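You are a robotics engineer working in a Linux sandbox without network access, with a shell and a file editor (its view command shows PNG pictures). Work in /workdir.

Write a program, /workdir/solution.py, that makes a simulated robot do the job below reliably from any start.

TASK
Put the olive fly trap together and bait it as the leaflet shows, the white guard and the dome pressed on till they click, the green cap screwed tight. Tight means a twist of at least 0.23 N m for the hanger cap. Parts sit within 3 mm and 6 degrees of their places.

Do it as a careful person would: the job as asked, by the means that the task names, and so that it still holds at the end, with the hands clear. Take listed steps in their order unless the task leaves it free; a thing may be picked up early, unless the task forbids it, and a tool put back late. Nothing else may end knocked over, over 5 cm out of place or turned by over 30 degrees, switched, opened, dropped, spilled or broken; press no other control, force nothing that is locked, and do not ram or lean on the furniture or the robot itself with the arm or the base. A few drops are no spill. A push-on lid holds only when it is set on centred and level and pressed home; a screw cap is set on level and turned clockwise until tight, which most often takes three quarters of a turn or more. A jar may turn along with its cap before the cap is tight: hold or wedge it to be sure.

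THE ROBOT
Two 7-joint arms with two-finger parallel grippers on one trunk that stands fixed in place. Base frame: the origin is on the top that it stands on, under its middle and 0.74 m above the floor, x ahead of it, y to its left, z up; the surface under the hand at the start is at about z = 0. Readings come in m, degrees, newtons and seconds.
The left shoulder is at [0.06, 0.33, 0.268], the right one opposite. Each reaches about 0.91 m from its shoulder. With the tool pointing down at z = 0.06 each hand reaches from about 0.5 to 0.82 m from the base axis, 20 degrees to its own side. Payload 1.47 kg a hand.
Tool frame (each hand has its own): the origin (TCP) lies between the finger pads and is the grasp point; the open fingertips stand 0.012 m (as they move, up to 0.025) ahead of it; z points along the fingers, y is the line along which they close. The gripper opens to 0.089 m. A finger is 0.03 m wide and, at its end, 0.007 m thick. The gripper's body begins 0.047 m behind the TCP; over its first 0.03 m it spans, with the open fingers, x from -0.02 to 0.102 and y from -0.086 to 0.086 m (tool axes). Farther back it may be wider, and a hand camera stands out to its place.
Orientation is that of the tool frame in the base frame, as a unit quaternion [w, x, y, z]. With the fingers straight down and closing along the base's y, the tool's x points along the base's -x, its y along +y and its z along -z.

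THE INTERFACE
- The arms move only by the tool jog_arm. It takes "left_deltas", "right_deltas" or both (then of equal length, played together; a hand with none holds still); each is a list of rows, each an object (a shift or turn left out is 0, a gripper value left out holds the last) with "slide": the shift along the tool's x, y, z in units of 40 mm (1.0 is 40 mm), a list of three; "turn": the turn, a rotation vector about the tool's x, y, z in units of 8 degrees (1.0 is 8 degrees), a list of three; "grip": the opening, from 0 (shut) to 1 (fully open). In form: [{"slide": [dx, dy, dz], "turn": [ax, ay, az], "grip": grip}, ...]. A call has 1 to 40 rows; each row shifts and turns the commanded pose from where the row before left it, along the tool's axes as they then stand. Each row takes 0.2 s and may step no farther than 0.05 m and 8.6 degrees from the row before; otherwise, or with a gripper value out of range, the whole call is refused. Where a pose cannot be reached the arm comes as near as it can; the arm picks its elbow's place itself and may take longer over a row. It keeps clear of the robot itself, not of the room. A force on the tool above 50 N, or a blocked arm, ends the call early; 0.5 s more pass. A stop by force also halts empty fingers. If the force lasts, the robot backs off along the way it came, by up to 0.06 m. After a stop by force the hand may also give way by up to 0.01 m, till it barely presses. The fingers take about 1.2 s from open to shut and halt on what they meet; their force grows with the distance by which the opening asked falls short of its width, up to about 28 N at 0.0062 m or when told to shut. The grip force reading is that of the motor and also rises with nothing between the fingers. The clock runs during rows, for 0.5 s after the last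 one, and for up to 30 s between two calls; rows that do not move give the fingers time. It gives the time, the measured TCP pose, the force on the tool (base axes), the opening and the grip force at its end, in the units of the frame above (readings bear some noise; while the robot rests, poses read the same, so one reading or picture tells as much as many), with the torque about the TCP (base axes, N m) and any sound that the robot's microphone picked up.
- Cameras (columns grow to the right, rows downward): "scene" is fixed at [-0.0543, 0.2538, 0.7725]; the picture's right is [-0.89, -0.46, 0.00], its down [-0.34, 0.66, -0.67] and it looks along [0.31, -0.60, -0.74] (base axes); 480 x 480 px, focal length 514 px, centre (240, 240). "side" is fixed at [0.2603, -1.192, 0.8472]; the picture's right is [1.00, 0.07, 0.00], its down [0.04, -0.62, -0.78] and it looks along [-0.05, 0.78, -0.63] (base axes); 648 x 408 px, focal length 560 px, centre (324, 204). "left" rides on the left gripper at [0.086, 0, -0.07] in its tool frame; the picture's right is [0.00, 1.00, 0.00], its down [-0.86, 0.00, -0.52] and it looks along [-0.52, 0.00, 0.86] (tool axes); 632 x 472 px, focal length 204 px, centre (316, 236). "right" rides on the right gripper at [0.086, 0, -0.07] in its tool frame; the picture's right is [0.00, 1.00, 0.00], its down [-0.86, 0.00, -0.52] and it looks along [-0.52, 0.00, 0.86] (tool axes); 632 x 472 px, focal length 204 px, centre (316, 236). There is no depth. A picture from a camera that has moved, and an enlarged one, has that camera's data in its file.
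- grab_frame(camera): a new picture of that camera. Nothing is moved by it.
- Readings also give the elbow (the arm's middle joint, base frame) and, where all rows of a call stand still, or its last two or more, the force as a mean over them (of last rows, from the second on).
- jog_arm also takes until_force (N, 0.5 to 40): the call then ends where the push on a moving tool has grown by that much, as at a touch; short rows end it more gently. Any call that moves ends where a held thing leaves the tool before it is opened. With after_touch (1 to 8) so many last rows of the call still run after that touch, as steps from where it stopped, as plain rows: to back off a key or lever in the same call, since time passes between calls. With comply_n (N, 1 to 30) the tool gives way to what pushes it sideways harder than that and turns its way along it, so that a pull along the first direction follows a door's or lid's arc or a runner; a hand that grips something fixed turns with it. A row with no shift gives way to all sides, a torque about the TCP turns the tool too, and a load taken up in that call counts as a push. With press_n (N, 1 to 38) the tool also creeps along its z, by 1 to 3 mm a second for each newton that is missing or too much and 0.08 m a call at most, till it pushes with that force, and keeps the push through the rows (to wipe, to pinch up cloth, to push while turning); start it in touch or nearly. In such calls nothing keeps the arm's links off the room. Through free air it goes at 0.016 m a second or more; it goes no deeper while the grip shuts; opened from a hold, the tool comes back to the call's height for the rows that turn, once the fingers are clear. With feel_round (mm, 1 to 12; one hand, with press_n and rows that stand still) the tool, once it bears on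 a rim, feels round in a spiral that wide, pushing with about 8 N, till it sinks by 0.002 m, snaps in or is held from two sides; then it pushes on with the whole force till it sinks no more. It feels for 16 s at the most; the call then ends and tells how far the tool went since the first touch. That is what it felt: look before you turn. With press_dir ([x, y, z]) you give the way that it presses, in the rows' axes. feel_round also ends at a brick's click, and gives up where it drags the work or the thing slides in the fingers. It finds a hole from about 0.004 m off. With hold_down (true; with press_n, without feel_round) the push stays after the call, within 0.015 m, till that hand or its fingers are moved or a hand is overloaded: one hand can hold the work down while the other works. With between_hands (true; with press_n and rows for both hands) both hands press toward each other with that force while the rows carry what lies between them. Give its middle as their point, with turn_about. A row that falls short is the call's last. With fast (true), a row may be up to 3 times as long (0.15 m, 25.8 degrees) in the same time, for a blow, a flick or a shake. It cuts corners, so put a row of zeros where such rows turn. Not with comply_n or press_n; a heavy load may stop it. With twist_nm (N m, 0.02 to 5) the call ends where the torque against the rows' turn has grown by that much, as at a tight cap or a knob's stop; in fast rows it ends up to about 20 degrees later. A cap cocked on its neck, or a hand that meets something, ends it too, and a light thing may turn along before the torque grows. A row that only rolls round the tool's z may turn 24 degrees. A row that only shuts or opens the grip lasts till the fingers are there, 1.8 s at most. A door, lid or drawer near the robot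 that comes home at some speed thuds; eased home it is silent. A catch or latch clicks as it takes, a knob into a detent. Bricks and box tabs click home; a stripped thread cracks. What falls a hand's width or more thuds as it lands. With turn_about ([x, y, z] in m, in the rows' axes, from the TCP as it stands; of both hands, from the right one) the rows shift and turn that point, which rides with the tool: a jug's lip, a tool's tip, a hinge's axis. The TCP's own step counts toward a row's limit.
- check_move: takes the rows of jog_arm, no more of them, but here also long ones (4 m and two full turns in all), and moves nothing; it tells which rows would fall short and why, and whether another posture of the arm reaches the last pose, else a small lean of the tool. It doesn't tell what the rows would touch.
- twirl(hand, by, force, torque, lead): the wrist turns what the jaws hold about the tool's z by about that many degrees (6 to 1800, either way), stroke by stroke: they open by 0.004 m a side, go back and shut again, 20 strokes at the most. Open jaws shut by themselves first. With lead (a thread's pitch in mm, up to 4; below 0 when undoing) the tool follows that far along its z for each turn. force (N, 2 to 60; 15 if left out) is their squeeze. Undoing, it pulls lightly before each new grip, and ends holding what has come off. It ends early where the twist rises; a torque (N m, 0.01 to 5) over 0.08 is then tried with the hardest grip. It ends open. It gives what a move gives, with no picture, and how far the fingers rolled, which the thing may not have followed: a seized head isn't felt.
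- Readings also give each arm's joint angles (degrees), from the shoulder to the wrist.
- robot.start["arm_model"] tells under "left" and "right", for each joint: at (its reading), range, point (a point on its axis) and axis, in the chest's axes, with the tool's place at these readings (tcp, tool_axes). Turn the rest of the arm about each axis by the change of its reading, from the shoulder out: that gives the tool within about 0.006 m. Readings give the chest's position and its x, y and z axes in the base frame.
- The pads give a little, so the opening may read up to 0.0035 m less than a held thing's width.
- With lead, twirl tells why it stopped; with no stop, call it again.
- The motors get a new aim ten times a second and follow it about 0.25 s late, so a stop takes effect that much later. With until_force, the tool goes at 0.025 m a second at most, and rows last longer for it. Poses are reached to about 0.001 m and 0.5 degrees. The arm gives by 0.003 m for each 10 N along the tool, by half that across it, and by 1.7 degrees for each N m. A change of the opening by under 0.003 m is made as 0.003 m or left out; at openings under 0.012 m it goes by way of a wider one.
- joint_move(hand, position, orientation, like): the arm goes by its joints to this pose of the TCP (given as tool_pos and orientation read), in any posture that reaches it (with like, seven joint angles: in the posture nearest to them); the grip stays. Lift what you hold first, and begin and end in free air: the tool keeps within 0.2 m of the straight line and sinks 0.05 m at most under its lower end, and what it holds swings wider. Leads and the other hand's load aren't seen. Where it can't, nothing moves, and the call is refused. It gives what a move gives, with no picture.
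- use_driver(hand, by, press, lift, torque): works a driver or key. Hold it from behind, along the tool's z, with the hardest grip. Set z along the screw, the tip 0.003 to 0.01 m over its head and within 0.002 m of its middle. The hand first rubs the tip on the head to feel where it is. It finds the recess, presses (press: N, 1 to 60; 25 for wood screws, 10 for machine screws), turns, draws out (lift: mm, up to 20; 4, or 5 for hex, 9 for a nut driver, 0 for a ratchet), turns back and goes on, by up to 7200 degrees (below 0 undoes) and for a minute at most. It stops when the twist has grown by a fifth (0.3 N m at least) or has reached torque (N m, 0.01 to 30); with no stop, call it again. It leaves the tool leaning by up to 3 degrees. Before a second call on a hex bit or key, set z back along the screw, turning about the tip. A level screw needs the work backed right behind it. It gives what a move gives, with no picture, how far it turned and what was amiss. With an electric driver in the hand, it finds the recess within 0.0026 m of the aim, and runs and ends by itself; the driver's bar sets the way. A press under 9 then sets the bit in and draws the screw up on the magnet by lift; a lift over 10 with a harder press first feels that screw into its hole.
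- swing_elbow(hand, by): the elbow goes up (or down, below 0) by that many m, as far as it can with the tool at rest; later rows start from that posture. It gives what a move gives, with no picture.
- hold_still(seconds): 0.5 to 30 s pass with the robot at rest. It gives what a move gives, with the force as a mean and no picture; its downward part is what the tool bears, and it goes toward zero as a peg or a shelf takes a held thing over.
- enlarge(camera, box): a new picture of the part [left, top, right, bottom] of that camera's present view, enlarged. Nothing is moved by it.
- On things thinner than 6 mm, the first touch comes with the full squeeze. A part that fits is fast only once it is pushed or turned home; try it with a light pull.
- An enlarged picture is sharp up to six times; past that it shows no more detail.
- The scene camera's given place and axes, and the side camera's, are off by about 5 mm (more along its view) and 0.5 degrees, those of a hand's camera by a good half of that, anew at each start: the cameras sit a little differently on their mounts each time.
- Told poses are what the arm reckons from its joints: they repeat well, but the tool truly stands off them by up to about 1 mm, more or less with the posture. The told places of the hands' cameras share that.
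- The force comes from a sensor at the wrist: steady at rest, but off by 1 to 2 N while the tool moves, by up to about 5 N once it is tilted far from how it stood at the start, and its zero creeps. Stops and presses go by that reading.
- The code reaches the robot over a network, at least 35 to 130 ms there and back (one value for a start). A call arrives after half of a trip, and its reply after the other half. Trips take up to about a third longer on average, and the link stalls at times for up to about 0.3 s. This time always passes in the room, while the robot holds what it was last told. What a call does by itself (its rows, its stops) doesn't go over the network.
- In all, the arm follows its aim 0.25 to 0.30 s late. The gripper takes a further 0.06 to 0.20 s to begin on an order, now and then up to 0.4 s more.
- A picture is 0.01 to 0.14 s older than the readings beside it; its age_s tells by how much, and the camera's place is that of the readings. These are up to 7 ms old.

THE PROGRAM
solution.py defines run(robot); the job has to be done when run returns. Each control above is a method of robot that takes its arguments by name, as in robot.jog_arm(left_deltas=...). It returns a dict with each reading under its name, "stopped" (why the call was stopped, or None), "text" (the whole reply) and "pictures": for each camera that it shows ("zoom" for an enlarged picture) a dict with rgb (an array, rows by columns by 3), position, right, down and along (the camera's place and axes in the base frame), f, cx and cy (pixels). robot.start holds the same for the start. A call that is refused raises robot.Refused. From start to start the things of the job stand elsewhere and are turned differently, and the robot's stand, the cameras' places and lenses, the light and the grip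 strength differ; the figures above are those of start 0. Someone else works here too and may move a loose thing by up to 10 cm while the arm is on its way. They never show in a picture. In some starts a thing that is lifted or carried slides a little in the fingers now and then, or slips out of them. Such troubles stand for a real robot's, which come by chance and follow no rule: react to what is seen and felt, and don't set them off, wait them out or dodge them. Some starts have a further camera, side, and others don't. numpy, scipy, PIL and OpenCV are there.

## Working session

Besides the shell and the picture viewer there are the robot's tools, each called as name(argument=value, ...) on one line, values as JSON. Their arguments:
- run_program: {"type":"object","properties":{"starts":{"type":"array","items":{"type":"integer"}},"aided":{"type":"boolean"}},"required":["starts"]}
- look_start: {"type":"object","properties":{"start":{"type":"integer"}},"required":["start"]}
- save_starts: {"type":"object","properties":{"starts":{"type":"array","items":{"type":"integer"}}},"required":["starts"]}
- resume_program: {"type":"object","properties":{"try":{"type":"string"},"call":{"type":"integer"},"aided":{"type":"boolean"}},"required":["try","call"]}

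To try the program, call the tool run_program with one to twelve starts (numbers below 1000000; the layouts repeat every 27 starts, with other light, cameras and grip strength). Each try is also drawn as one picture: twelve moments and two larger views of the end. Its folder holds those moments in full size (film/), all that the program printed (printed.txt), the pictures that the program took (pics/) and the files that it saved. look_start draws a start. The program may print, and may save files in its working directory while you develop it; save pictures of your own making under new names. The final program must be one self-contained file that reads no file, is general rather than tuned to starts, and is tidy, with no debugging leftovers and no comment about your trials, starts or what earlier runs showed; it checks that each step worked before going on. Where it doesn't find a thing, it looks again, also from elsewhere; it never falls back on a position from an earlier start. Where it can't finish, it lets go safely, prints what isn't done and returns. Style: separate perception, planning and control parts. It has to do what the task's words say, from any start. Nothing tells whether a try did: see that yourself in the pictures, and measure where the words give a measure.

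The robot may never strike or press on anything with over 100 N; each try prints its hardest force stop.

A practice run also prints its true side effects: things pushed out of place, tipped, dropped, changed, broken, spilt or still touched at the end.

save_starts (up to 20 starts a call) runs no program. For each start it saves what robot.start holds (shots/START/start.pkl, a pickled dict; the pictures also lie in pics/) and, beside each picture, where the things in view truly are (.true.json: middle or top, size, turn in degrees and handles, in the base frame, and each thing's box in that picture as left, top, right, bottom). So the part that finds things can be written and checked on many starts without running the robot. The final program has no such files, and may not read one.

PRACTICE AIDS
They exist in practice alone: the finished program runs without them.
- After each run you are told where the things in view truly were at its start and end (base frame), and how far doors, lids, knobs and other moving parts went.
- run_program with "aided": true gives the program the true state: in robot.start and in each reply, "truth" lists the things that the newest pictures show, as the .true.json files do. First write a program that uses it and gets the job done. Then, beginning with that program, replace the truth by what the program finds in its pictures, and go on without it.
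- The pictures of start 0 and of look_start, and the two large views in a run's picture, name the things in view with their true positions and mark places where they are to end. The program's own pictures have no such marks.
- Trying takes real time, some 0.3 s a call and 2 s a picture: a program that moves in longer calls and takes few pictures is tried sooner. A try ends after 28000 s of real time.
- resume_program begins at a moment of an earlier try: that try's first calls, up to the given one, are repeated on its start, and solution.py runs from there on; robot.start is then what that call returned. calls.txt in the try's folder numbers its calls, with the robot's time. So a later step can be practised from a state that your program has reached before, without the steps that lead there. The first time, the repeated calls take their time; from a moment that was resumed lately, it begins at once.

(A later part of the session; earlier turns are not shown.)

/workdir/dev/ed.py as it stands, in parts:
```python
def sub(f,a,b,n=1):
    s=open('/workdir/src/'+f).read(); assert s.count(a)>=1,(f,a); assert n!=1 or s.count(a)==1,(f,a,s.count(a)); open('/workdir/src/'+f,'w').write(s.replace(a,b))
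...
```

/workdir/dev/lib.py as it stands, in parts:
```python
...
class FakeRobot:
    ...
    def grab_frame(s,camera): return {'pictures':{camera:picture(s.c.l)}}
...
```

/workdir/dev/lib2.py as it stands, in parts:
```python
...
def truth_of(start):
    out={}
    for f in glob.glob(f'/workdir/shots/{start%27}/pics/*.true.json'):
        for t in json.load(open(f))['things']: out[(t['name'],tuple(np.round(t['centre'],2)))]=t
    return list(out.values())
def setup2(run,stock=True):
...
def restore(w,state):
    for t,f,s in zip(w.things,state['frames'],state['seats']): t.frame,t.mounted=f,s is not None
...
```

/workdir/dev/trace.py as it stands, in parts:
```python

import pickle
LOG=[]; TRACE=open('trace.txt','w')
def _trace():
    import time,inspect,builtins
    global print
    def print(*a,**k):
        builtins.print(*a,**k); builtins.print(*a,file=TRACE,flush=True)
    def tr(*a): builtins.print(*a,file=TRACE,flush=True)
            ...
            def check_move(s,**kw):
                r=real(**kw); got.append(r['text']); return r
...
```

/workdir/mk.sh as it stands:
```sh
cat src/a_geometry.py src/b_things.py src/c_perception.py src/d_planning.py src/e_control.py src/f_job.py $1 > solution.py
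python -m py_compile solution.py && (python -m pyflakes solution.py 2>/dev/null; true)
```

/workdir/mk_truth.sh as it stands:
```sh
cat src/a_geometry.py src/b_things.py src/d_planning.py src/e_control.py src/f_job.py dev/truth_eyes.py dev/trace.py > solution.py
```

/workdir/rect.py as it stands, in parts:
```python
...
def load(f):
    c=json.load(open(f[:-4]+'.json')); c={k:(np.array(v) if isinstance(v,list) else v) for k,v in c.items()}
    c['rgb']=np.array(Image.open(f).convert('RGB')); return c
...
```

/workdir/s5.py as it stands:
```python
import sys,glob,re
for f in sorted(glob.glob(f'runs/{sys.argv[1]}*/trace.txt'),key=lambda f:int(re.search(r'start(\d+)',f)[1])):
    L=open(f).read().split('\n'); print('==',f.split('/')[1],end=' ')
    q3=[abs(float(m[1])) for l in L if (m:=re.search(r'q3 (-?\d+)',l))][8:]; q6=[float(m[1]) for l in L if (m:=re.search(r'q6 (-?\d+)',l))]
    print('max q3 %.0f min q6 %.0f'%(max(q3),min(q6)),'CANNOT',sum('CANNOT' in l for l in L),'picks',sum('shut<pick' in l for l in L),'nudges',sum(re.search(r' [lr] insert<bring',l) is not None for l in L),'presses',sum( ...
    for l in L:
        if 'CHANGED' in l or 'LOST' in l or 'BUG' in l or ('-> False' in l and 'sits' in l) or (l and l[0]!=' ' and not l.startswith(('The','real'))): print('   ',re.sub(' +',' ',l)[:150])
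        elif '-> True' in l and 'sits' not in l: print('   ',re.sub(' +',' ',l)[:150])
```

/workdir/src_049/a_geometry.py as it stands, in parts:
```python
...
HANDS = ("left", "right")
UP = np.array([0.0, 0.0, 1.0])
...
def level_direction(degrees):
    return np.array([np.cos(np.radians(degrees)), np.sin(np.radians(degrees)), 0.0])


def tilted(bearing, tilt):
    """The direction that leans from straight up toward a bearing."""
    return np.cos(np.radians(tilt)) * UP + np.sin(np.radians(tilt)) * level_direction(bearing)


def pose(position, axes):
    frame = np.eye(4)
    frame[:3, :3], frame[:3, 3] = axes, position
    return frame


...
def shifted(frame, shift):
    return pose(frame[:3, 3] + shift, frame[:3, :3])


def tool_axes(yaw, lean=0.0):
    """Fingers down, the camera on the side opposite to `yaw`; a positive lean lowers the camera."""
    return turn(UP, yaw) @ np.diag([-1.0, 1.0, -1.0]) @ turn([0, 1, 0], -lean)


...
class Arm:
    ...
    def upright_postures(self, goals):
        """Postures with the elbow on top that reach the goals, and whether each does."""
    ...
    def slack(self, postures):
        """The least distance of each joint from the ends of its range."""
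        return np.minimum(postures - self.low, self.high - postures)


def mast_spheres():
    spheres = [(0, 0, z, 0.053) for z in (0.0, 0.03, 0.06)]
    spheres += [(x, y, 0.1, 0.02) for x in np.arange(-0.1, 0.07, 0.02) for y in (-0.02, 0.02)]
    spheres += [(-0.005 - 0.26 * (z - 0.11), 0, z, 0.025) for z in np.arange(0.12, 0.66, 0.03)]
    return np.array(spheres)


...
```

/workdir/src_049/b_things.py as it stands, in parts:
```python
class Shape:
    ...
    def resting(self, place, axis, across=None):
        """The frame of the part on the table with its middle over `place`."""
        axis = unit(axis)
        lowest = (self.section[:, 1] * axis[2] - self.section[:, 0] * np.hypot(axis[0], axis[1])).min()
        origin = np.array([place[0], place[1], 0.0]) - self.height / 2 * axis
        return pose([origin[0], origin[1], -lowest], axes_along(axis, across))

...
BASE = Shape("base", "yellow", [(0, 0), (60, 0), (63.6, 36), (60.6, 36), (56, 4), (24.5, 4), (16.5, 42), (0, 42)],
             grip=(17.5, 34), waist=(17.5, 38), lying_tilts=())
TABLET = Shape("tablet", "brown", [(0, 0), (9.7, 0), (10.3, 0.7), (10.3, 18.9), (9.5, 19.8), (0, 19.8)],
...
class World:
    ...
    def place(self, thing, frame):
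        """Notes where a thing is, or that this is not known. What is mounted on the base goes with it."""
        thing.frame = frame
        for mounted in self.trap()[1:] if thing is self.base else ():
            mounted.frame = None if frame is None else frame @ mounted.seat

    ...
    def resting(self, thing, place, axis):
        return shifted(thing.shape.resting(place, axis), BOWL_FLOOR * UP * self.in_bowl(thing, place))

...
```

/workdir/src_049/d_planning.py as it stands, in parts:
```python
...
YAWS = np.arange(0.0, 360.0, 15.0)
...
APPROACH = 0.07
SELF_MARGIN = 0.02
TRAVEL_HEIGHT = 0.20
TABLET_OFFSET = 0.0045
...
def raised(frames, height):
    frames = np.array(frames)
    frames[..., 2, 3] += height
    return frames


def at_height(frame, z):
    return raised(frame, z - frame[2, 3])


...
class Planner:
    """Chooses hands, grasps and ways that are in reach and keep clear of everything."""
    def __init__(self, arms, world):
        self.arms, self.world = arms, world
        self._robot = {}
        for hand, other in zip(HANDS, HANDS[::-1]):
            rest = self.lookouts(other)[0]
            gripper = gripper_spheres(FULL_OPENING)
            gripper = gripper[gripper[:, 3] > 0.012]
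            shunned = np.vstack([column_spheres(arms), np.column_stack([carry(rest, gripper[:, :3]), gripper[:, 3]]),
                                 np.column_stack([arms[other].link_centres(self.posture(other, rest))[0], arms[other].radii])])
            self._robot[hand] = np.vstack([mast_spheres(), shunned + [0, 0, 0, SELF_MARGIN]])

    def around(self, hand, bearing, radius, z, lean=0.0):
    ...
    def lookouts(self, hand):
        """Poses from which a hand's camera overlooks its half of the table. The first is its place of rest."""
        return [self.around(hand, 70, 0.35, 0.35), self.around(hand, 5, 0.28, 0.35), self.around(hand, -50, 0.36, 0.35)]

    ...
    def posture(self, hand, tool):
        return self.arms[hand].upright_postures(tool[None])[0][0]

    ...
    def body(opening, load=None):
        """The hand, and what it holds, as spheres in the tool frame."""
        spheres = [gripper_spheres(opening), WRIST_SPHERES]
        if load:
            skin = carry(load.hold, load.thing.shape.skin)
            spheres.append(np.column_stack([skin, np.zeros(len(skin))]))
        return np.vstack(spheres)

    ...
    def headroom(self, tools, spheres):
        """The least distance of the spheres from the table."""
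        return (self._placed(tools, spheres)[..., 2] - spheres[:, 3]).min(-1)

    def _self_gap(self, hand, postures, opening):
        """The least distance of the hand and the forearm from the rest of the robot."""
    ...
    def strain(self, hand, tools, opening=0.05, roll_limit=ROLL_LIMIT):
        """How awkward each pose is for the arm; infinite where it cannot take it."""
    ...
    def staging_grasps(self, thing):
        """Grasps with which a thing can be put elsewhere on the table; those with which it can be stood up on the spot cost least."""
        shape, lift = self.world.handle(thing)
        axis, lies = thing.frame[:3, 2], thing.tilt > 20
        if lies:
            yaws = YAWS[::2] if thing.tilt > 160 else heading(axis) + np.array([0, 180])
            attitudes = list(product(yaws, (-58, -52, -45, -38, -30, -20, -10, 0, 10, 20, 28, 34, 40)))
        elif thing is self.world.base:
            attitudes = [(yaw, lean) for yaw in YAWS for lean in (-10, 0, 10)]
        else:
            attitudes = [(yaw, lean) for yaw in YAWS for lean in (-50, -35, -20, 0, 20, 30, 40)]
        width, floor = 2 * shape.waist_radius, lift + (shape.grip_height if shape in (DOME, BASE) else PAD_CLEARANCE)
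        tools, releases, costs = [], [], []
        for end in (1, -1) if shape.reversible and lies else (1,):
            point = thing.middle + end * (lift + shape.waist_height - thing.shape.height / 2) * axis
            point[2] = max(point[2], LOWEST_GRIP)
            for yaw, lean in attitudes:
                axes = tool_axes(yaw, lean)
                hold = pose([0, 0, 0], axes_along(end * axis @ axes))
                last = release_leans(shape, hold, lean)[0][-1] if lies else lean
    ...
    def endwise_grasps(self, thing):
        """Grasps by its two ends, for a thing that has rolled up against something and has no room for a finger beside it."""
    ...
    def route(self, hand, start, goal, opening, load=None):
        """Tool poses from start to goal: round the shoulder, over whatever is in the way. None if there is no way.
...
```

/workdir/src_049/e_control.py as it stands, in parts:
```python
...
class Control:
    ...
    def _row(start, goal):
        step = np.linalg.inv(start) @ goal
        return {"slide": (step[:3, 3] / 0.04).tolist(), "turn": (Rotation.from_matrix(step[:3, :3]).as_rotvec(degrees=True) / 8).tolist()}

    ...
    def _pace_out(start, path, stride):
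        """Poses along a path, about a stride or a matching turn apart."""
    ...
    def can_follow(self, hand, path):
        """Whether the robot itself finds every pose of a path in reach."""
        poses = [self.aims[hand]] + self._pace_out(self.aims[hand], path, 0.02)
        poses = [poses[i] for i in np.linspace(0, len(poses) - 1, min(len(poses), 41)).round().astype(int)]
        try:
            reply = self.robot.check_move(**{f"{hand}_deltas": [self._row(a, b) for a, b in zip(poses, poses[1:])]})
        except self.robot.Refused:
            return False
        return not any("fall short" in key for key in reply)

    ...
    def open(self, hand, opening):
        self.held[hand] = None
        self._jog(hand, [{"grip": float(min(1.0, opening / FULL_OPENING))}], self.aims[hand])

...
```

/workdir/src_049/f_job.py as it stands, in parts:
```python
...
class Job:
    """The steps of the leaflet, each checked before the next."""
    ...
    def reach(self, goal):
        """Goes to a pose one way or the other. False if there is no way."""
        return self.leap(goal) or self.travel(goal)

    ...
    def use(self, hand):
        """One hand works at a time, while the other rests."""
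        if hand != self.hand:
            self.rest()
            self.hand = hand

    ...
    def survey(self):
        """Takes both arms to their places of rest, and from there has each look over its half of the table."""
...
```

```bash
cd /workdir && python s5.py 049 | grep -v 'no hand' | awk '/== 049_start56/{c=0;s=1} /== 049_start57/{s=0} {if(!s||c++<5)print}'; grep -n -B12 -m1 'no hand' runs/049_start56/trace.txt | cut -c1-250; grep -E 'shut<pick|let_go<release' runs/028_start2/trace.txt | head -4 | cut -c1-150
```

```text
== 049_start34 max q3 60 min q6 22 CANNOT 0 picks 9 nudges 0 presses 3 regrips 5
     #37 hold lure cage -> CHANGED [-0.4, -0.0, 1.6] lean -0 
== 049_start55 max q3 47 min q6 16 CANNOT 1 picks 9 nudges 0 presses 2 regrips 5
     #25 hold bee guard -> CHANGED [-0.7, 0.0, 1.5] lean 0 
== 049_start56 max q3 15 min q6 29 CANNOT 0 picks 2 nudges 0 presses 0 regrips 0
     #16 glance -> True tablet at [57.0, -235.0, 10.0] tilt 0 h 0
     #18 glance -> True tablet at [57.0, -235.0, 10.0] tilt 0 h 0
     #20 glance -> True tablet at [57.0, -235.0, 10.0] tilt 0 h 0
     #22 glance -> True tablet at [57.0, -235.0, 10.0] tilt 0 h 0
== 049_start57 max q3 38 min q6 26 CANNOT 0 picks 9 nudges 3 presses 3 regrips 5
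== 049_start58 max q3 40 min q6 14 CANNOT 1 picks 10 nudges 0 presses 5 regrips 5
     #11 sits tablet -> False base [-0.3, 0.1, 0.0] turn 5
    tablet: it does not show in its place
     #29 hold dome -> CHANGED [-0.5, -0.0, 7.1] lean -0 
     #38 hold lure cage -> CHANGED [-0.3, 0.0, 1.6] lean -0 
     #44 hold scent lure -> CHANGED [0.0, -0.0, 3.7] lean -0 
     #51 glance -> True hanger cap [-22.4, 18.9, 4.9] turn 90
    hanger cap: things are not where they were
== 049_start59 max q3 41 min q6 27 CANNOT 0 picks 10 nudges 0 presses 3 regrips 5
     #37 hold lure cage -> CHANGED [-1.0, -0.0, 1.5] lean -0 
     #52 hold hanger cap -> CHANGED [-1.4, -0.0, 1.5] lean -0 
== 049_start60 max q3 62 min q6 25 CANNOT 2 picks 14 nudges 0 presses 4 regrips 6
     #21 watch tablet -> True tablet [4.0, -30.2, 0.0] turn 0
    tablet: it is not where it was
     #22 glance -> True tablet [6.2, -51.5, 0.0] turn 0
    tablet: things are not where they were
     #29 sits tablet -> False base [-0.5, -1.2, 0.0] turn 0
    tablet: it does not show in its place
     #31 sits tablet -> False base [0.1, 0.5, 0.0] turn 0
    tablet: it has to be put on again
     #33 glance -> True tablet LOST
    tablet: things are not where they were
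     #34 glance -> True tablet at [218.0, 130.0, 14.0] tilt 0 h 0
     #36 glance -> True lure cage [-0.4, -2.4, 0.0] turn 0; tablet LOST
    tablet: things are not where they were
     #37 glance -> True tablet at [218.0, 130.0, 14.0] tilt 0 h 0
     #67 hold lure cage -> CHANGED [-1.0, -0.0, 1.7] lean -0 
== 049_start61 max q3 61 min q6 24 CANNOT 0 picks 10 nudges 0 presses 4 regrips 5
     #25 hold bee guard -> CHANGED [2.1, -0.0, -4.1] lean -0 
     #27 watch bee guard -> True bee guard [52.0, -0.4, 14.3] turn 138
    bee guard: it is not where it was
     #29 watch bee guard -> True bee guard [7.5, 9.6, -14.3] turn 138
    bee guard: it is not where it was
     #45 hold lure cage -> CHANGED [-0.3, 0.0, 1.9] lean -0 
     #61 hold hanger cap -> CHANGED [-1.2, 0.0, 1.8] lean -0 
== 049_start62 max q3 71 min q6 13 CANNOT 0 picks 13 nudges 0 presses 4 regrips 5
    tablet: it slipped out of the fingers
     #9 glance -> True base at [353.0, -29.0, 21.0] tilt 0 h -89
     #33 watch dome -> True dome [-60.1, -10.4, 0.0] turn 0
    dome: it is not where it was
    lure cage: it slipped out of the fingers
     #47 glance -> True lure cage at [358.0, -205.0, 16.0] tilt 82 h -129
== 049_start63 max q3 73 min q6 25 CANNOT 0 picks 10 nudges 0 presses 3 regrips 5
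== 049_start64 max q3 66 min q6 15 CANNOT 0 picks 11 nudges 1 presses 5 regrips 5
    dome: it slipped out of the fingers
     #35 glance -> True dome at [366.0, -116.0, 54.0] tilt 0 h 0
== 049_start65 max q3 81 min q6 19 CANNOT 1 picks 11 nudges 0 presses 4 regrips 5
     #20 watch tablet -> True tablet LOST
    tablet: it is not where it was
     #21 glance -> True tablet at [320.0, 151.0, 10.0] tilt 0 h 0
     #60 glance -> True hanger cap [19.3, 20.8, 0.0] turn 59
    hanger cap: things are not where they were
44-   103.5 l line_up<insert<bring         p[247.1, -71.5, 92.0] y-209 l -0 w20.4 F[0.4, -0.3, 0.0] Tz0.00 q3 13 q6 40 q7 38  
45-     #13 hold tablet -> same  
46-     #14 watch base -> False  base [-3.1, 1.5, 0.0] turn 2
47-   104.9 l line_up<insert<bring         p[244.1, -71.2, 92.4] y-211 l -0 w20.4 F[0.3, -0.3, -0.1] Tz-0.02 q3 14 q6 40 q7 37  
48-   106.5 l weigh<insert<bring           p[244.3, -71.1, 92.2] y-211 l -0 w20.4 F[0.1, -0.4, -0.1] Tz-0.01 q3 14 q6 40 q7 37  
49-   109.1 l feel_down<insert<bring       p[244.4, -70.6, 53.8] y-211 l -0 w20.4 F[0.7, -0.1, -0.1] Tz0.01 q3 13 q6 33 q7 38  
50-   110.2 l feel_down<insert<bring       p[244.4, -70.9, 49.4] y-211 l -0 w20.4 F[0.4, -0.2, 0.0] Tz0.01 q3 13 q6 33 q7 39  
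51-   111.6 l feel_down<insert<bring       p[244.5, -71.2, 47.0] y-211 l -0 w20.4 F[0.4, -0.4, 0.0] Tz0.00 q3 13 q6 32 q7 39 stopped in row 4 (left hand): the force on the tool changed by as much as was asked; the c 
52-   113.8 l bear<insert<bring            p[244.7, -71.4, 42.0] y-211 l -0 w20.4 F[-0.3, 0.3, 4.3] Tz-0.01 q3 13 q6 31 q7 39  
53-   115.3 l open<let_go<mount            p[244.6, -71.2, 41.9] y-211 l -0 w25.2 F[0.3, -0.3, 0.0] Tz0.00 q3 13 q6 32 q7 39  
54-   116.7 l mount                        p[243.7, -70.9, 76.5] y-211 l -0 w25.2 F[0.2, -0.2, 0.3] Tz0.00 q3 14 q6 37 q7 38  
55-     #15 sits tablet -> True  base [-0.5, 0.5, 0.0] turn 1
56:tablet: no hand can take it where it is
    66.7 r shut<pick<take_something     p[437.2, 184.9, 37.9] y -15 l  0 w20.0 F[0.1, 0.1, 0.0] Tz0.01 q3 2 q6 52 q7 -110  
    95.9 r shut<pick<take_something     p[55.3, -223.1, 31.8] y -90 l 30 w20.5 F[-0.6, -0.5, -0.1] Tz0.06 q3 -1 q6 55 q7 1  
   106.7 r open<let_go<release          p[339.9, -118.1, 35.0] y -90 l 15 w33.1 F[-0.4, 0.0, 0.1] Tz0.03 q3 -21 q6 40 q7 -37  
   130.2 l shut<pick<take_something     p[341.9, -120.8, 38.0] y-240 l -0 w20.5 F[0.0, -0.5, -0.1] Tz0.00 q3 3 q6 38 q7 -0  
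```

```bash
cd /workdir && cat > w1.py <<'EOF'
exec(open('/workdir/dev/lib2.py').read())
rows=[]
for s in range(14):
    for t in truth_of(s):
        if any(k in t['name'] for k in('box','leaflet','plate','head')): continue
        x,y,_=t['centre']; rows.append((min(np.hypot(x-.06,y-.33),np.hypot(x-.06,y+.33)),np.hypot(x,y),s,t['name'],x,y))
for r in sorted(rows)[:8]: print('col %.3f mast %.3f'%r[:2],r[2:])
for r in sorted(rows,key=lambda r:r[1])[:6]: print('col %.3f mast %.3f'%r[:2],r[2:])
print(sorted(r[4] for r in rows)[:10],len(rows))
d,c,w,e,shots,arms=setup2('049_start56',False); restore(w,d['log'][-1]['after'] if 'after' in d['log'][-1] else d['log'][-2]['after'])
p=Planner(arms,w); print(arms['right'].low,arms['right'].high)
for lean in (-50,-35,-20,0,20,30,40):
  for yaw in (-90,-120,-60,90,60,120,0,180):
    T=pose([.056,-.233,.013]-tool_axes(yaw,lean)[:,2]*0.02,tool_axes(yaw,lean)); arm=arms['right']
    q,ok=arm.upright_postures(T[None]); g=p._self_gap('right',q,0.029)[0]
    if ok[0] and g>-0.02: print(lean,yaw,q[0].round(),'slack %.0f gap %.3f head %.3f'%(arm.slack(q)[0,:6].min(),g,p.headroom(T[None],p.body(.029)[p.body(.029)[:,3]>.01])[0]))
EOF
python w1.py
```

```text
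col 0.099 mast 0.238 (2, 'bait tablet', 0.056, -0.231)
col 0.106 mast 0.310 (4, 'lure cage', 0.149, -0.272)
col 0.115 mast 0.256 (8, 'bee guard', 0.114, -0.229)
col 0.132 mast 0.205 (6, 'scent lure', 0.052, 0.198)
col 0.136 mast 0.261 (9, 'bait tablet', 0.14, -0.22)
col 0.137 mast 0.225 (6, 'lure cage', 0.104, 0.2)
col 0.139 mast 0.462 (11, 'hanger cap', 0.018, -0.462)
col 0.151 mast 0.186 (11, 'bee guard', 0.052, -0.179)
col 0.243 mast 0.094 (11, 'bait tablet', 0.03, -0.089)
col 0.253 mast 0.115 (3, 'hanger cap', 0.084, -0.078)
col 0.334 mast 0.116 (4, 'scent lure', 0.116, -0.001)
col 0.230 mast 0.120 (11, 'lure cage', 0.067, 0.1)
col 0.330 mast 0.132 (7, 'scent lure', 0.132, -0.008)
col 0.321 mast 0.160 (6, 'trap dome', 0.158, -0.024)
[0.018, 0.03, 0.052, 0.052, 0.056, 0.067, 0.084, 0.104, 0.108, 0.114] 112
[-175. -116. -175.   -3. -175.  -95. -175.] [175. 118. 175. 181. 175. 178. 175.]
-50 90 [  91.    7.   -0.  158.    1.   65. -180.] slack 23 gap 0.005 head 0.027
-50 60 [  71.    6.   -0.  160.   10.   64. -177.] slack 21 gap -0.003 head 0.027
-50 120 [110.   6.   0. 159.  -8.  65. 177.] slack 22 gap -0.013 head 0.027
-50 0 [  30.   -4.   -0.  173.   27.   60. -174.] slack 8 gap -0.012 head 0.027
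-50 180 [151.  -3.   0. 171. -25.  60. 174.] slack 10 gap -0.008 head 0.027
-35 90 [  91.  -12.   -0.  171.    1.   57. -180.] slack 10 gap -0.010 head 0.034
-35 60 [  74.  -14.   -0.  172.   10.   56. -174.] slack 9 gap -0.006 head 0.034
-35 120 [108. -13.   0. 172.  -8.  56. 175.] slack 9 gap -0.007 head 0.034
-35 180 [143. -28.   0. 183. -25.  57. 162.] slack -2 gap -0.018 head 0.034
20 -90 [ 91. -37.  -0. 184.   1.  54.   1.] slack -3 gap -0.010 head 0.040
20 -120 [ 79. -41.  -0. 185.   8.  54.  13.] slack -4 gap -0.017 head 0.040
20 -60 [104. -40.   0. 185.  -7.  54. -11.] slack -4 gap -0.015 head 0.040
30 -90 [ 91. -19.  -0. 175.   1.  54.   1.] slack 6 gap 0.002 head 0.035
30 -120 [ 76. -21.  -0. 177.   9.  54.   8.] slack 4 gap -0.006 head 0.035
30 -60 [107. -21.   0. 176.  -8.  54.  -7.] slack 5 gap -0.005 head 0.035
40 -90 [ 91.  -5.  -0. 166.   1.  59.   0.] slack 15 gap 0.003 head 0.012
40 -120 [ 73.  -7.  -0. 168.  10.  58.   5.] slack 13 gap -0.004 head 0.012
40 -60 [109.  -6.   0. 168.  -8.  59.  -4.] slack 13 gap -0.003 head 0.012
40 0 [146. -19.   0. 179. -25.  57. -13.] slack 2 gap -0.013 head 0.012
40 180 [ 36. -20.  -0. 181.  26.  57.  14.] slack 0 gap -0.019 head 0.012
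```

```bash
cd /workdir && cat > dev/col.py <<'EOF'

def run(robot):
    job=Job(robot); job.survey(); c,p=job.control,job.planner
    class R:
        Refused=robot.Refused
    for hand,col in (('right','right'),('left','right')):
        job.use(hand); c.open(hand,0.03); sh=p.arms[col].shoulder*[1,1,0]
        for bearing in (90,45,0):
            for dyaw,lean in ((180,30),(180,40),(120,40),(70,-50),(30,-50),(0,-50),(0,-58),(90,0),(90,-35)):
                yaw=bearing+dyaw; A=tool_axes(yaw,lean); at=lambda r: pose(sh+r*level_direction(bearing)+0.013*UP-0.02*A[:,2],A)
                start=raised(at(0.2),0.16)
                if not np.isfinite(p.strain(hand,start[None],0.03,168))[0] or not job.reach(start): continue
                out=[]
                for r in (0.12,0.10,0.09,0.08,0.07):
                    poses=[c.aims[hand]]+c._pace_out(c.aims[hand],[shifted(at(r),-0.07*A[:,2]),at(r)],0.02)
                    rep=robot.check_move(**{hand+'_deltas':[c._row(a,b) for a,b in zip(poses,poses[1:])]})
                    bad=[v for k,v in rep.items() if 'fall short' in k]; q=p.posture(hand,at(r))
                    import re
                    out.append('%.0f:%s/%.0f'%(r*1000,re.sub(r'.*?: (.*?); short by ([\d.]+).*',r'\1 \2',bad[0]).replace('the arm would meet','') if bad else 'ok',1000*p._self_gap(hand,q[None],0.03)[0]))
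                    if bad: break
                print(hand[0],bearing,dyaw,lean,q.round()[[3,5,6]],' '.join(out))
EOF
sh mk.sh dev/col.py
```

```text
(no output)
```

resume_program(try="049_start56", call=0)

```text
refused: call: 1 to 140 in that try
```

```bash
cd /workdir && python - <<'EOF'
import pickle
d=pickle.load(open('runs/049_start56/log.pkl','rb'))
s=open('dev/col.py').read()
s=s.replace("    job=Job(robot); job.survey()","""    import pickle
    start=pickle.loads(%r); start.update({k:v for k,v in robot.hold_still(seconds=0.5).items() if k!='pictures'})
    start['pictures']={h:robot.grab_frame(camera=h)['pictures'][h] for h in HANDS}
    class P:
        def __getattr__(s,k): return getattr(robot,k)
    pr=P(); pr.start=start
    job=Job(pr); job.survey()"""%pickle.dumps(d['start']))
open('/tmp/col.py','w').write(s)
EOF
sh mk.sh /tmp/col.py
```

```text
(no output)
```

resume_program(try="049_start56", call=1)

```text
start 56: the program ran to its end; ended at 160 s after 193 calls; force stops 0; side effects: none; picture: runs/050_start56/film.png
truly, at the start (base frame, m): fly trap base middle [0.213, -0.051, 0.021], turned 149.0 degrees; bait tablet middle [0.055, -0.231, 0.01], turned -179.0 degrees; bait tablet middle [0.442, 0.183, 0.01], turned -138.0 degrees; lure cage middle [0.292, 0.18, 0.024], turned -49.0 degrees; scent lure middle [0.385, -0.045, 0.026], turned 142.0 degrees; bee guard middle [0.344, 0.048, 0.007], turned 87.0 degrees; trap dome middle [0.277, -0.249, 0.054], turned -74.0 degrees; hanger cap middle [0.234, -0.416, 0.025], turned -145.0 degrees; fly trap leaflet middle [0.564, -0.119, 0.133], turned -90.0 degrees; left harvest box middle [0.59, 0.34, 0.038], turned -92.0 degrees
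truly, at the end (base frame, m): fly trap base middle [0.213, -0.051, 0.021], turned 149.0 degrees; bait tablet middle [0.055, -0.231, 0.01], turned -179.0 degrees; bait tablet middle [0.442, 0.183, 0.01], turned -138.0 degrees; lure cage middle [0.292, 0.18, 0.024], turned -49.0 degrees; scent lure middle [0.385, -0.045, 0.026], turned 142.0 degrees; bee guard middle [0.344, 0.048, 0.007], turned 87.0 degrees; trap dome middle [0.277, -0.249, 0.054], turned -74.0 degrees; hanger cap middle [0.234, -0.416, 0.025], turned -145.0 degrees; fly trap leaflet middle [0.564, -0.119, 0.133], turned -90.0 degrees; right harvest box middle [0.59, -0.54, 0.038], turned -88.0 degrees
r 90 180 30 [180.  57.  -0.] 120:ok/24 100:ok/5 90:ok/-4 80:ok/-13 70: the robot's body 0.012/-22
r 90 180 40 [171.  59.  -0.] 120:ok/21 100:ok/7 90:ok/-2 80:ok/-12 70: the robot's body 0.004/-20
r 90 120 40 [175.  58.   8.] 120:ok/14 100:ok/-5 90:ok/-14 80: the robot's body 0.004/-23
r 90 90 0 [203.  94.  90.] 120: the robot's body 0.012/-97
r 90 90 -35 [181.  54. 160.] 120: the robot's body 0.005/-3
r 45 180 30 [178.  56.  -0.] 120:ok/24 100:ok/5 90:ok/-4 80: the robot's body 0.011/-13
r 45 180 40 [170.  59.  -0.] 120:ok/26 100:ok/7 90:ok/-2 80: the robot's body 0.005/-12
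r 45 120 40 [172.  57.   9.] 120:ok/14 100: the robot's body 0.015/-5
r 45 70 -50 [168.  61. 175.] 120:ok/15 100:ok/-4 90: the robot's body 0.012/-13
r 45 90 0 [203.  94.  90.] 120: the robot's body 0.014/-97
r 45 90 -35 [181.  54. 160.] 120: the robot's body 0.016/-3
r 0 180 30 [178.  56.  -0.] 120:ok/24 100:ok/5 90:ok/-4 80: the robot's body 0.018/-13
r 0 180 40 [170.  59.  -0.] 120:ok/26 100:ok/7 90:ok/-2 80: the robot's body 0.009/-12
r 0 120 40 [172.  57.   9.] 120:ok/14 100: the robot's body 0.009/-5
r 0 70 -50 [166.  62. 174.] 120:ok/15 100: the robot's body 0.009/-4
r 0 90 0 [203.  94.  90.] 120: the robot's body 0.019/-97
r 0 90 -35 [181.  54. 160.] 120: the robot's body 0.015/-3
l 90 120 40 [111.  42.  55.] 120:ok/14 100:ok/-5 90:ok/-14 80: the robot's body 0.02/-23
l 45 180 30 [109.  30.  77.] 120:ok/24 100:ok/5 90:ok/-4 80: the robot's body 0.011/-13
l 45 180 40 [110.  35.  59.] 120:ok/26 100:ok/7 90:ok/-2 80: the robot's body 0.005/-11
l 45 120 40 [61. 85. 45.] 120:ok/14 100:ok/-5 90: the robot's body 0.007/-14
l 45 30 -50 [ 117.   24. -150.] 120:ok/19 100:ok/0 90:ok/-9 80: the robot's body 0.004/-18
l 45 0 -50 [ 110.   42. -135.] 120:ok/27 100:ok/9 90:ok/-1 80:ok/-10 70: the robot's body 0.012/-18
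l 45 0 -58 [ 110.   50. -143.] 120:ok/29 100:ok/10 90:ok/1 80:ok/-8 70: the robot's body 0.007/-17
l 45 90 0 [101.  43.  37.] 120: the other arm 0.007/-57
l 45 90 -35 [118.  22. 114.] 120: the robot's body 0.016/-3
l 0 70 -50 [ 104.   26. -134.] 120:ok/15 100: the robot's body 0.01/-4
l 0 30 -50 [  83.   58. -125.] 120:ok/19 100:ok/0 90: the robot's body 0.019/-9
l 0 90 0 [ 70.  57. -10.] 120: the other arm 0.011/-80
l 0 90 -35 [103.   3. -77.] 120: the other arm 0.009/-11
```

```bash
cd /workdir && cat > /tmp/e.py <<'EOF'
exec(open('dev/ed.py').read())
sub('d_planning.py','''            self._robot[hand] = np.vstack([mast_spheres(), shunned + [0, 0, 0, SELF_MARGIN]])
''','''            shunned[:, 3] += np.where(shunned[:, 2] > 0, SELF_MARGIN, FOOT_MARGIN)
            self._robot[hand] = np.vstack([mast_spheres(), shunned])
''')
sub('d_planning.py','SELF_MARGIN = 0.02\n','SELF_MARGIN, FOOT_MARGIN = 0.02, 0.007\n')
EOF
python /tmp/e.py; cat dev/lib.py | head -12; cat > w2.py <<'EOF'
exec(open('/workdir/dev/lib2.py').read())
d,c,w,e,shots,arms=setup2('049_start59',False); restore(w,d['stock']['after']); p=Planner(arms,w)
for t in w.things[1:]: t.frame=None
w.place(w.base,BASE.resting([.33,.2],UP)); B=w.base.frame
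def ok(th):
    gs=sorted(p.staging_grasps(th)+p.endwise_grasps(th),key=lambda g:g.cost)
    for g in gs[:25]:
        entry=shifted(g.tool,APPROACH*g.way_out); above=at_height(entry,max(.2,entry[2,3])); s=p.lookouts(g.hand)[0]
        if p.route(g.hand,s,above,g.opening) or p.route(g.hand,s,entry,g.opening): return len(gs)
    return -len(gs)
for th in {'a':[w.tablets[0],w.guard,w.lure,w.cage],'b':[w.cap,w.dome,w.base]}[sys.argv[1]]:
  for name,centre,bearings in(('col',[.06,-.33,0],(-130,-90,-45,0,45,90,130)),('mast',[0,0,0],(-100,-70,-35,0))):
    for edge in(0.078,0.09,0.11):
        row=[]
        for b in bearings:
            r=[]
            for h in (0,60,120,180,240,300) if th is w.cap else (0,):
                w.place(th,th.shape.resting(centre+(edge+th.shape.radius)*level_direction(b),tilted(b+h,90) if th is w.cap else UP)); r.append(ok(th))
            row.append('/'.join(map(str,r)))
        print(th.shape.name,name,edge,' '.join(row),flush=True)
  th.frame=B if th is w.base else None
EOF
export OMP_NUM_THREADS=1; timeout 560 python w2.py a > /tmp/a.txt & timeout 560 python w2.py b > /tmp/b.txt; wait; cat /tmp/a.txt /tmp/b.txt
```

```text
import sys,os,glob,pickle,time
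sys.path.insert(0,'/workdir/dev')
from data import *
src=''.join(open(f'/workdir/src/{n}.py').read() for n in ('a_geometry','b_things','c_perception','d_planning','e_control','f_job') if os.path.exists(f'/workdir/src/{n}.py'))
open('/tmp/all_src.py','w').write(src)
exec(compile(src,'/tmp/all_src.py','exec'))
RUNS=sorted((os.path.basename(os.path.dirname(p)) for p in glob.glob('/workdir/runs/02[13]*/log.pkl')),key=lambda r:int(r.split('start')[1]))
SHAPES={'fly trap base':BASE,'bait tablet':TABLET,'bee guard':GUARD,'trap dome':DOME,'lure cage':CAGE,'scent lure':LURE,'hanger cap':CAP}
def true_frame(t):
    shape=SHAPES[t['name']]; c=np.array(t['centre'],float)
    if t['tilt']<8: return pose([c[0],c[1],t['foot_top_z'][0]],turn(UP,t['yaw']))
    a=level_direction(t['yaw'])
tablet col 0.078 6 7 7 7 17 11 6
tablet col 0.09 97 96 96 128 176 165 131
tablet col 0.11 182 172 180 234 330 330 242
tablet mast 0.078 121 125 164 244
tablet mast 0.09 196 197 286 362
tablet mast 0.11 370 366 582 742
bee guard col 0.078 22 24 24 34 52 24 22
bee guard col 0.09 65 58 66 88 110 132 85
bee guard col 0.11 96 92 96 130 198 202 135
bee guard mast 0.078 94 83 142 164
bee guard mast 0.09 127 113 199 278
bee guard mast 0.11 261 350 416 514
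scent lure col 0.078 28 32 32 36 54 32 27
scent lure col 0.09 129 132 134 163 213 225 175
scent lure col 0.11 202 176 184 236 318 320 254
scent lure mast 0.078 114 184 199 280
scent lure mast 0.09 198 198 368 502
scent lure mast 0.11 391 336 610 808
lure cage col 0.078 78 72 74 92 144 111 80
lure cage col 0.09 148 156 158 203 254 283 187
lure cage col 0.11 238 228 236 312 420 393 284
lure cage mast 0.078 116 152 297 390
lure cage mast 0.09 217 220 432 626
lure cage mast 0.11 388 368 622 844
hanger cap col 0.078 25/16/12/25/12/16 24/16/12/24/12/16 24/16/12/24/12/16 32/20/20/30/12/24 62/28/18/56/24/23 17/39/20/17/34/41 26/32/14/26/14/18
hanger cap col 0.09 37/40/32/33/32/40 32/40/32/28/32/40 32/40/32/28/32/40 42/60/44/36/45/52 83/52/49/71/44/62 29/82/98/27/76/118 46/106/34/40/88/42
hanger cap col 0.11 63/48/48/63/48/48 66/48/48/66/48/48 70/48/48/70/48/48 76/86/68/78/78/68 128/74/108/122/74/112 78/108/118/82/106/118 85/94/46/85/96/46
hanger cap mast 0.078 32/64/38/32/64/54 54/110/58/58/94/56 163/104/154/153/96/152 160/186/180/154/180/186
hanger cap mast 0.09 104/71/84/100/61/89 70/146/61/74/138/60 174/137/164/174/120/166 164/235/223/164/223/235
hanger cap mast 0.11 146/77/126/146/70/132 172/188/78/170/182/76 216/230/193/216/226/195 184/290/288/176/288/290
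dome col 0.078 378 400 402 462 550 513 393
dome col 0.09 422 440 442 538 649 586 439
dome col 0.11 464 496 500 656 837 679 474
dome mast 0.078 592 720 1158 1518
dome mast 0.09 578 688 1202 1608
dome mast 0.11 534 636 1254 1652
base col 0.078 0 0 0 0 0 -4 0
base col 0.09 0 0 0 0 0 -28 0
base col 0.11 0 0 0 4 34 106 0
base mast 0.078 110 158 456 420
base mast 0.09 84 152 538 556
base mast 0.11 36 74 518 556
```

```bash
cd /workdir && cat > /tmp/e.py <<'EOF'
exec(open('dev/ed.py').read())
sub('b_things.py','grip=(17.5, 34), waist=(17.5, 38)','grip=(18, 28), waist=(18, 36)')
sub('d_planning.py','''        elif thing is self.world.base:
            attitudes = [(yaw, lean) for yaw in YAWS for lean in (-10, 0, 10)]
        else:
            attitudes = [(yaw, lean) for yaw in YAWS for lean in (-50, -35, -20, 0, 20, 30, 40)]
''','''        else:
            attitudes = list(product(YAWS, (-50, -35, -20, 0, 10, 20, 30, 40)))
''')
EOF
python /tmp/e.py; sed -i "s/'b':\[w.cap,w.dome,w.base\]/'b':[w.cap,w.dome,w.base],'c':[w.base]/" w2.py; OMP_NUM_THREADS=1 python w2.py c; grep -h -A3 'refine base' runs/0{28,29,49}*/trace.txt | grep -A1 'shut<' | cut -c1-150 | grep -v '^--' | head -30; python u4.py 049_start60 7 26 27 28 29 31 33 35 36 38;  sed -n '/#25 /,/#29 /p' runs/049_start60/trace.txt | cut -c1-150
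```

```text
base col 0.078 182 168 176 230 343 382 217
base col 0.09 210 216 216 318 476 432 274
base col 0.11 316 304 312 452 748 506 380
base mast 0.078 436 592 766 900
base mast 0.09 439 546 952 1130
base mast 0.11 394 483 1170 1408
    88.4 r shut<pick<take_something     p[228.2, -219.6, 60.9] y-150 l 10 w32.6 F[0.0, 0.1, 0.1] Tz0.00 q3 -0 q6 45 q7 3  
    94.7 r set_down<bring<mount         p[305.3, 177.6, 75.7] y-150 l 10 w32.6 F[0.6, 0.6, -1.0] Tz0.01 q3 11 q6 60 q7 34  
    67.2 r shut<pick<take_something     p[255.6, -258.8, 61.4] y-165 l 10 w32.6 F[-0.2, 0.0, 1.5] Tz0.01 q3 -0 q6 45 q7 4  
    74.0 r set_down<bring<mount         p[305.4, 179.5, 76.4] y-165 l 10 w32.6 F[-0.2, -0.2, -0.5] Tz-0.01 q3 17 q6 58 q7 49  
    76.6 l shut<pick<take_something     p[311.9, -260.7, 59.3] y-180 l  0 w32.8 F[0.0, 0.0, 0.0] Tz0.00 q3 1 q6 54 q7 67  
    82.9 l set_down<bring<mount         p[261.1, 150.3, 74.1] y-180 l  0 w32.8 F[0.1, -0.1, -0.5] Tz0.00 q3 -8 q6 35 q7 46  
    70.6 l shut<pick<take_something     p[148.8, -139.7, 61.1] y-180 l 10 w32.9 F[-0.1, 0.4, -0.3] Tz0.02 q3 3 q6 41 q7 66  
    75.9 l set_down<bring<mount         p[303.9, 170.2, 76.4] y-180 l 10 w32.9 F[-0.1, 0.4, -1.3] Tz0.03 q3 -16 q6 44 q7 28  
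    62.7 r shut<pick<take_something     p[255.2, -259.2, 60.4] y-165 l 10 w32.9 F[0.1, 0.1, 0.4] Tz-0.01 q3 1 q6 45 q7 3  
    69.1 r set_down<bring<mount         p[304.5, 178.7, 75.5] y-165 l 10 w32.9 F[0.0, -0.2, -0.3] Tz-0.01 q3 18 q6 57 q7 49  
    69.4 l shut<pick<take_something     p[311.0, -260.5, 59.2] y-180 l  0 w32.7 F[0.1, -0.1, -0.1] Tz0.00 q3 2 q6 55 q7 68  
    75.4 l set_down<bring<mount         p[291.3, 159.7, 74.1] y-180 l -0 w32.7 F[0.3, -0.4, -0.6] Tz0.00 q3 -10 q6 34 q7 41  
    80.4 l shut<pick<take_something     p[142.8, -184.4, 61.1] y-165 l 10 w32.8 F[0.0, 0.0, -0.2] Tz-0.01 q3 5 q6 40 q7 84  
    83.6 l set_down<bring<mount         p[303.4, -181.4, 75.6] y-165 l 10 w32.8 F[0.1, -0.1, -0.8] Tz0.01 q3 -0 q6 51 q7 68  
    63.6 r shut<pick<take_something     p[226.9, -219.9, 60.7] y-150 l 10 w32.8 F[0.1, -0.4, 0.0] Tz-0.02 q3 2 q6 46 q7 2  
    69.7 r set_down<bring<mount         p[304.5, 186.5, 75.3] y-150 l 10 w32.8 F[0.3, -0.3, -0.8] Tz-0.02 q3 15 q6 60 q7 36  
    71.9 l shut<pick<take_something     p[148.5, -139.6, 61.2] y-180 l 10 w32.9 F[0.5, 0.6, -0.6] Tz0.03 q3 3 q6 41 q7 66  
    77.3 l set_down<bring<mount         p[304.5, 170.2, 75.9] y-180 l 10 w32.9 F[0.1, 0.4, -1.1] Tz0.02 q3 -19 q6 44 q7 29  
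    72.8 l shut<pick<take_something     p[148.0, -139.5, 61.3] y-180 l 10 w32.8 F[0.5, 0.4, 1.6] Tz0.02 q3 12 q6 41 q7 69  
    78.4 l set_down<bring<mount         p[304.1, 180.7, 76.3] y-180 l 10 w32.8 F[0.3, 0.1, -0.5] Tz0.02 q3 -7 q6 44 q7 25  
    65.9 r shut<pick<take_something     p[254.7, -259.2, 60.5] y-165 l 10 w32.8 F[-0.3, 0.0, 0.8] Tz-0.02 q3 1 q6 45 q7 3  
    71.1 r set_down<bring<mount         p[342.4, 40.9, 80.1] y-165 l 10 w0.0 F[0.0, 0.3, 0.1] Tz0.00 q3 17 q6 51 q7 35 stopped in row 19 (right hand):
    75.2 l shut<pick<take_something     p[312.0, -259.5, 58.4] y-180 l -0 w32.8 F[-0.2, -0.1, 0.3] Tz0.00 q3 1 q6 54 q7 67  
    81.5 l set_down<bring<mount         p[291.0, 180.1, 72.5] y-180 l -0 w32.8 F[-0.1, 0.1, -0.3] Tz0.00 q3 -12 q6 34 q7 38  
    65.8 r shut<pick<take_something     p[215.4, -224.7, 60.6] y-150 l 10 w32.9 F[-0.1, -0.1, 0.1] Tz0.00 q3 -0 q6 47 q7 3  
    68.3 r set_down<bring<mount         p[305.8, -182.6, 75.2] y-150 l 10 w32.9 F[-0.3, -0.2, -0.9] Tz-0.01 q3 -1 q6 46 q7 1  
26 tilt 0 facing 0.72 [-0.  0.] match 0.81
29 tilt 0 facing 0.82 [-0.  0.] match 0.14
31 tilt 0 facing 0.84 [-0. -0.] match 0.21
35 tilt 0 facing 0.99 [-0. -0.] match 0.59
38 tilt 0 facing 0.98 [-0. -0.] match 0.63
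     #25 watch tablet -> False  tablet [0.9, -0.4, 0.0] turn 0
   176.7 r pick<take_something<bring    p[355.6, 190.1, 66.6] y-150 l -0 w39.2 F[-0.2, 0.1, 0.2] Tz0.00 q3 5 q6 49 q7 33  
   178.8 r feel_down<pick<take_something p[355.5, 190.2, 37.2] y-150 l -0 w39.2 F[0.0, 0.0, -0.1] Tz0.00 q3 5 q6 46 q7 33  
     #26 refine tablet -> None  tablet [0.4, -0.0, 0.0] turn 0
   179.7 r pick<take_something<bring    p[355.5, 190.3, 37.5] y-150 l -0 w39.2 F[-0.1, 0.1, -0.1] Tz0.00 q3 5 q6 46 q7 33  
   181.1 r shut<pick<take_something     p[355.5, 190.4, 37.5] y-150 l -0 w20.3 F[0.2, 0.2, 0.0] Tz0.00 q3 5 q6 46 q7 33  
   184.1 r line_up<insert<bring         p[219.0, 134.5, 90.7] y -91 l -0 w20.3 F[-0.1, -0.4, 0.0] Tz0.00 q3 20 q6 42 q7 -12  
     #27 hold tablet -> same  
     #28 watch base -> False  base [0.0, 0.0, 0.0] turn 0
   185.2 r line_up<insert<bring         p[219.0, 134.6, 90.8] y -91 l -0 w20.3 F[-0.2, -0.3, 0.1] Tz0.00 q3 20 q6 42 q7 -12  
   186.7 r weigh<insert<bring           p[219.0, 134.5, 90.8] y -91 l -0 w20.3 F[-0.1, -0.3, 0.0] Tz0.00 q3 20 q6 42 q7 -12  
   189.3 r feel_down<insert<bring       p[219.6, 133.9, 53.0] y -91 l -0 w20.3 F[0.0, -0.1, 0.1] Tz0.00 q3 19 q6 37 q7 -10  
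   190.3 r feel_down<insert<bring       p[219.2, 134.4, 49.3] y -91 l -0 w20.3 F[0.0, 0.0, -0.1] Tz0.00 q3 19 q6 36 q7 -10  
   192.3 r feel_down<insert<bring       p[219.5, 134.5, 41.5] y -91 l -0 w20.3 F[0.0, -0.5, 0.8] Tz0.00 q3 18 q6 36 q7 -10 stopped in row 6 (right han
   193.8 r open<let_go<mount            p[219.6, 134.6, 41.5] y -91 l -0 w25.2 F[-0.1, -0.2, -0.2] Tz0.00 q3 18 q6 36 q7 -10  
   195.2 r mount                        p[219.4, 134.8, 79.3] y -91 l -0 w25.2 F[-0.2, 0.0, -0.4] Tz-0.01 q3 20 q6 41 q7 -12  
     #29 sits tablet -> False  base [-0.5, -1.2, 0.0] turn 0
```

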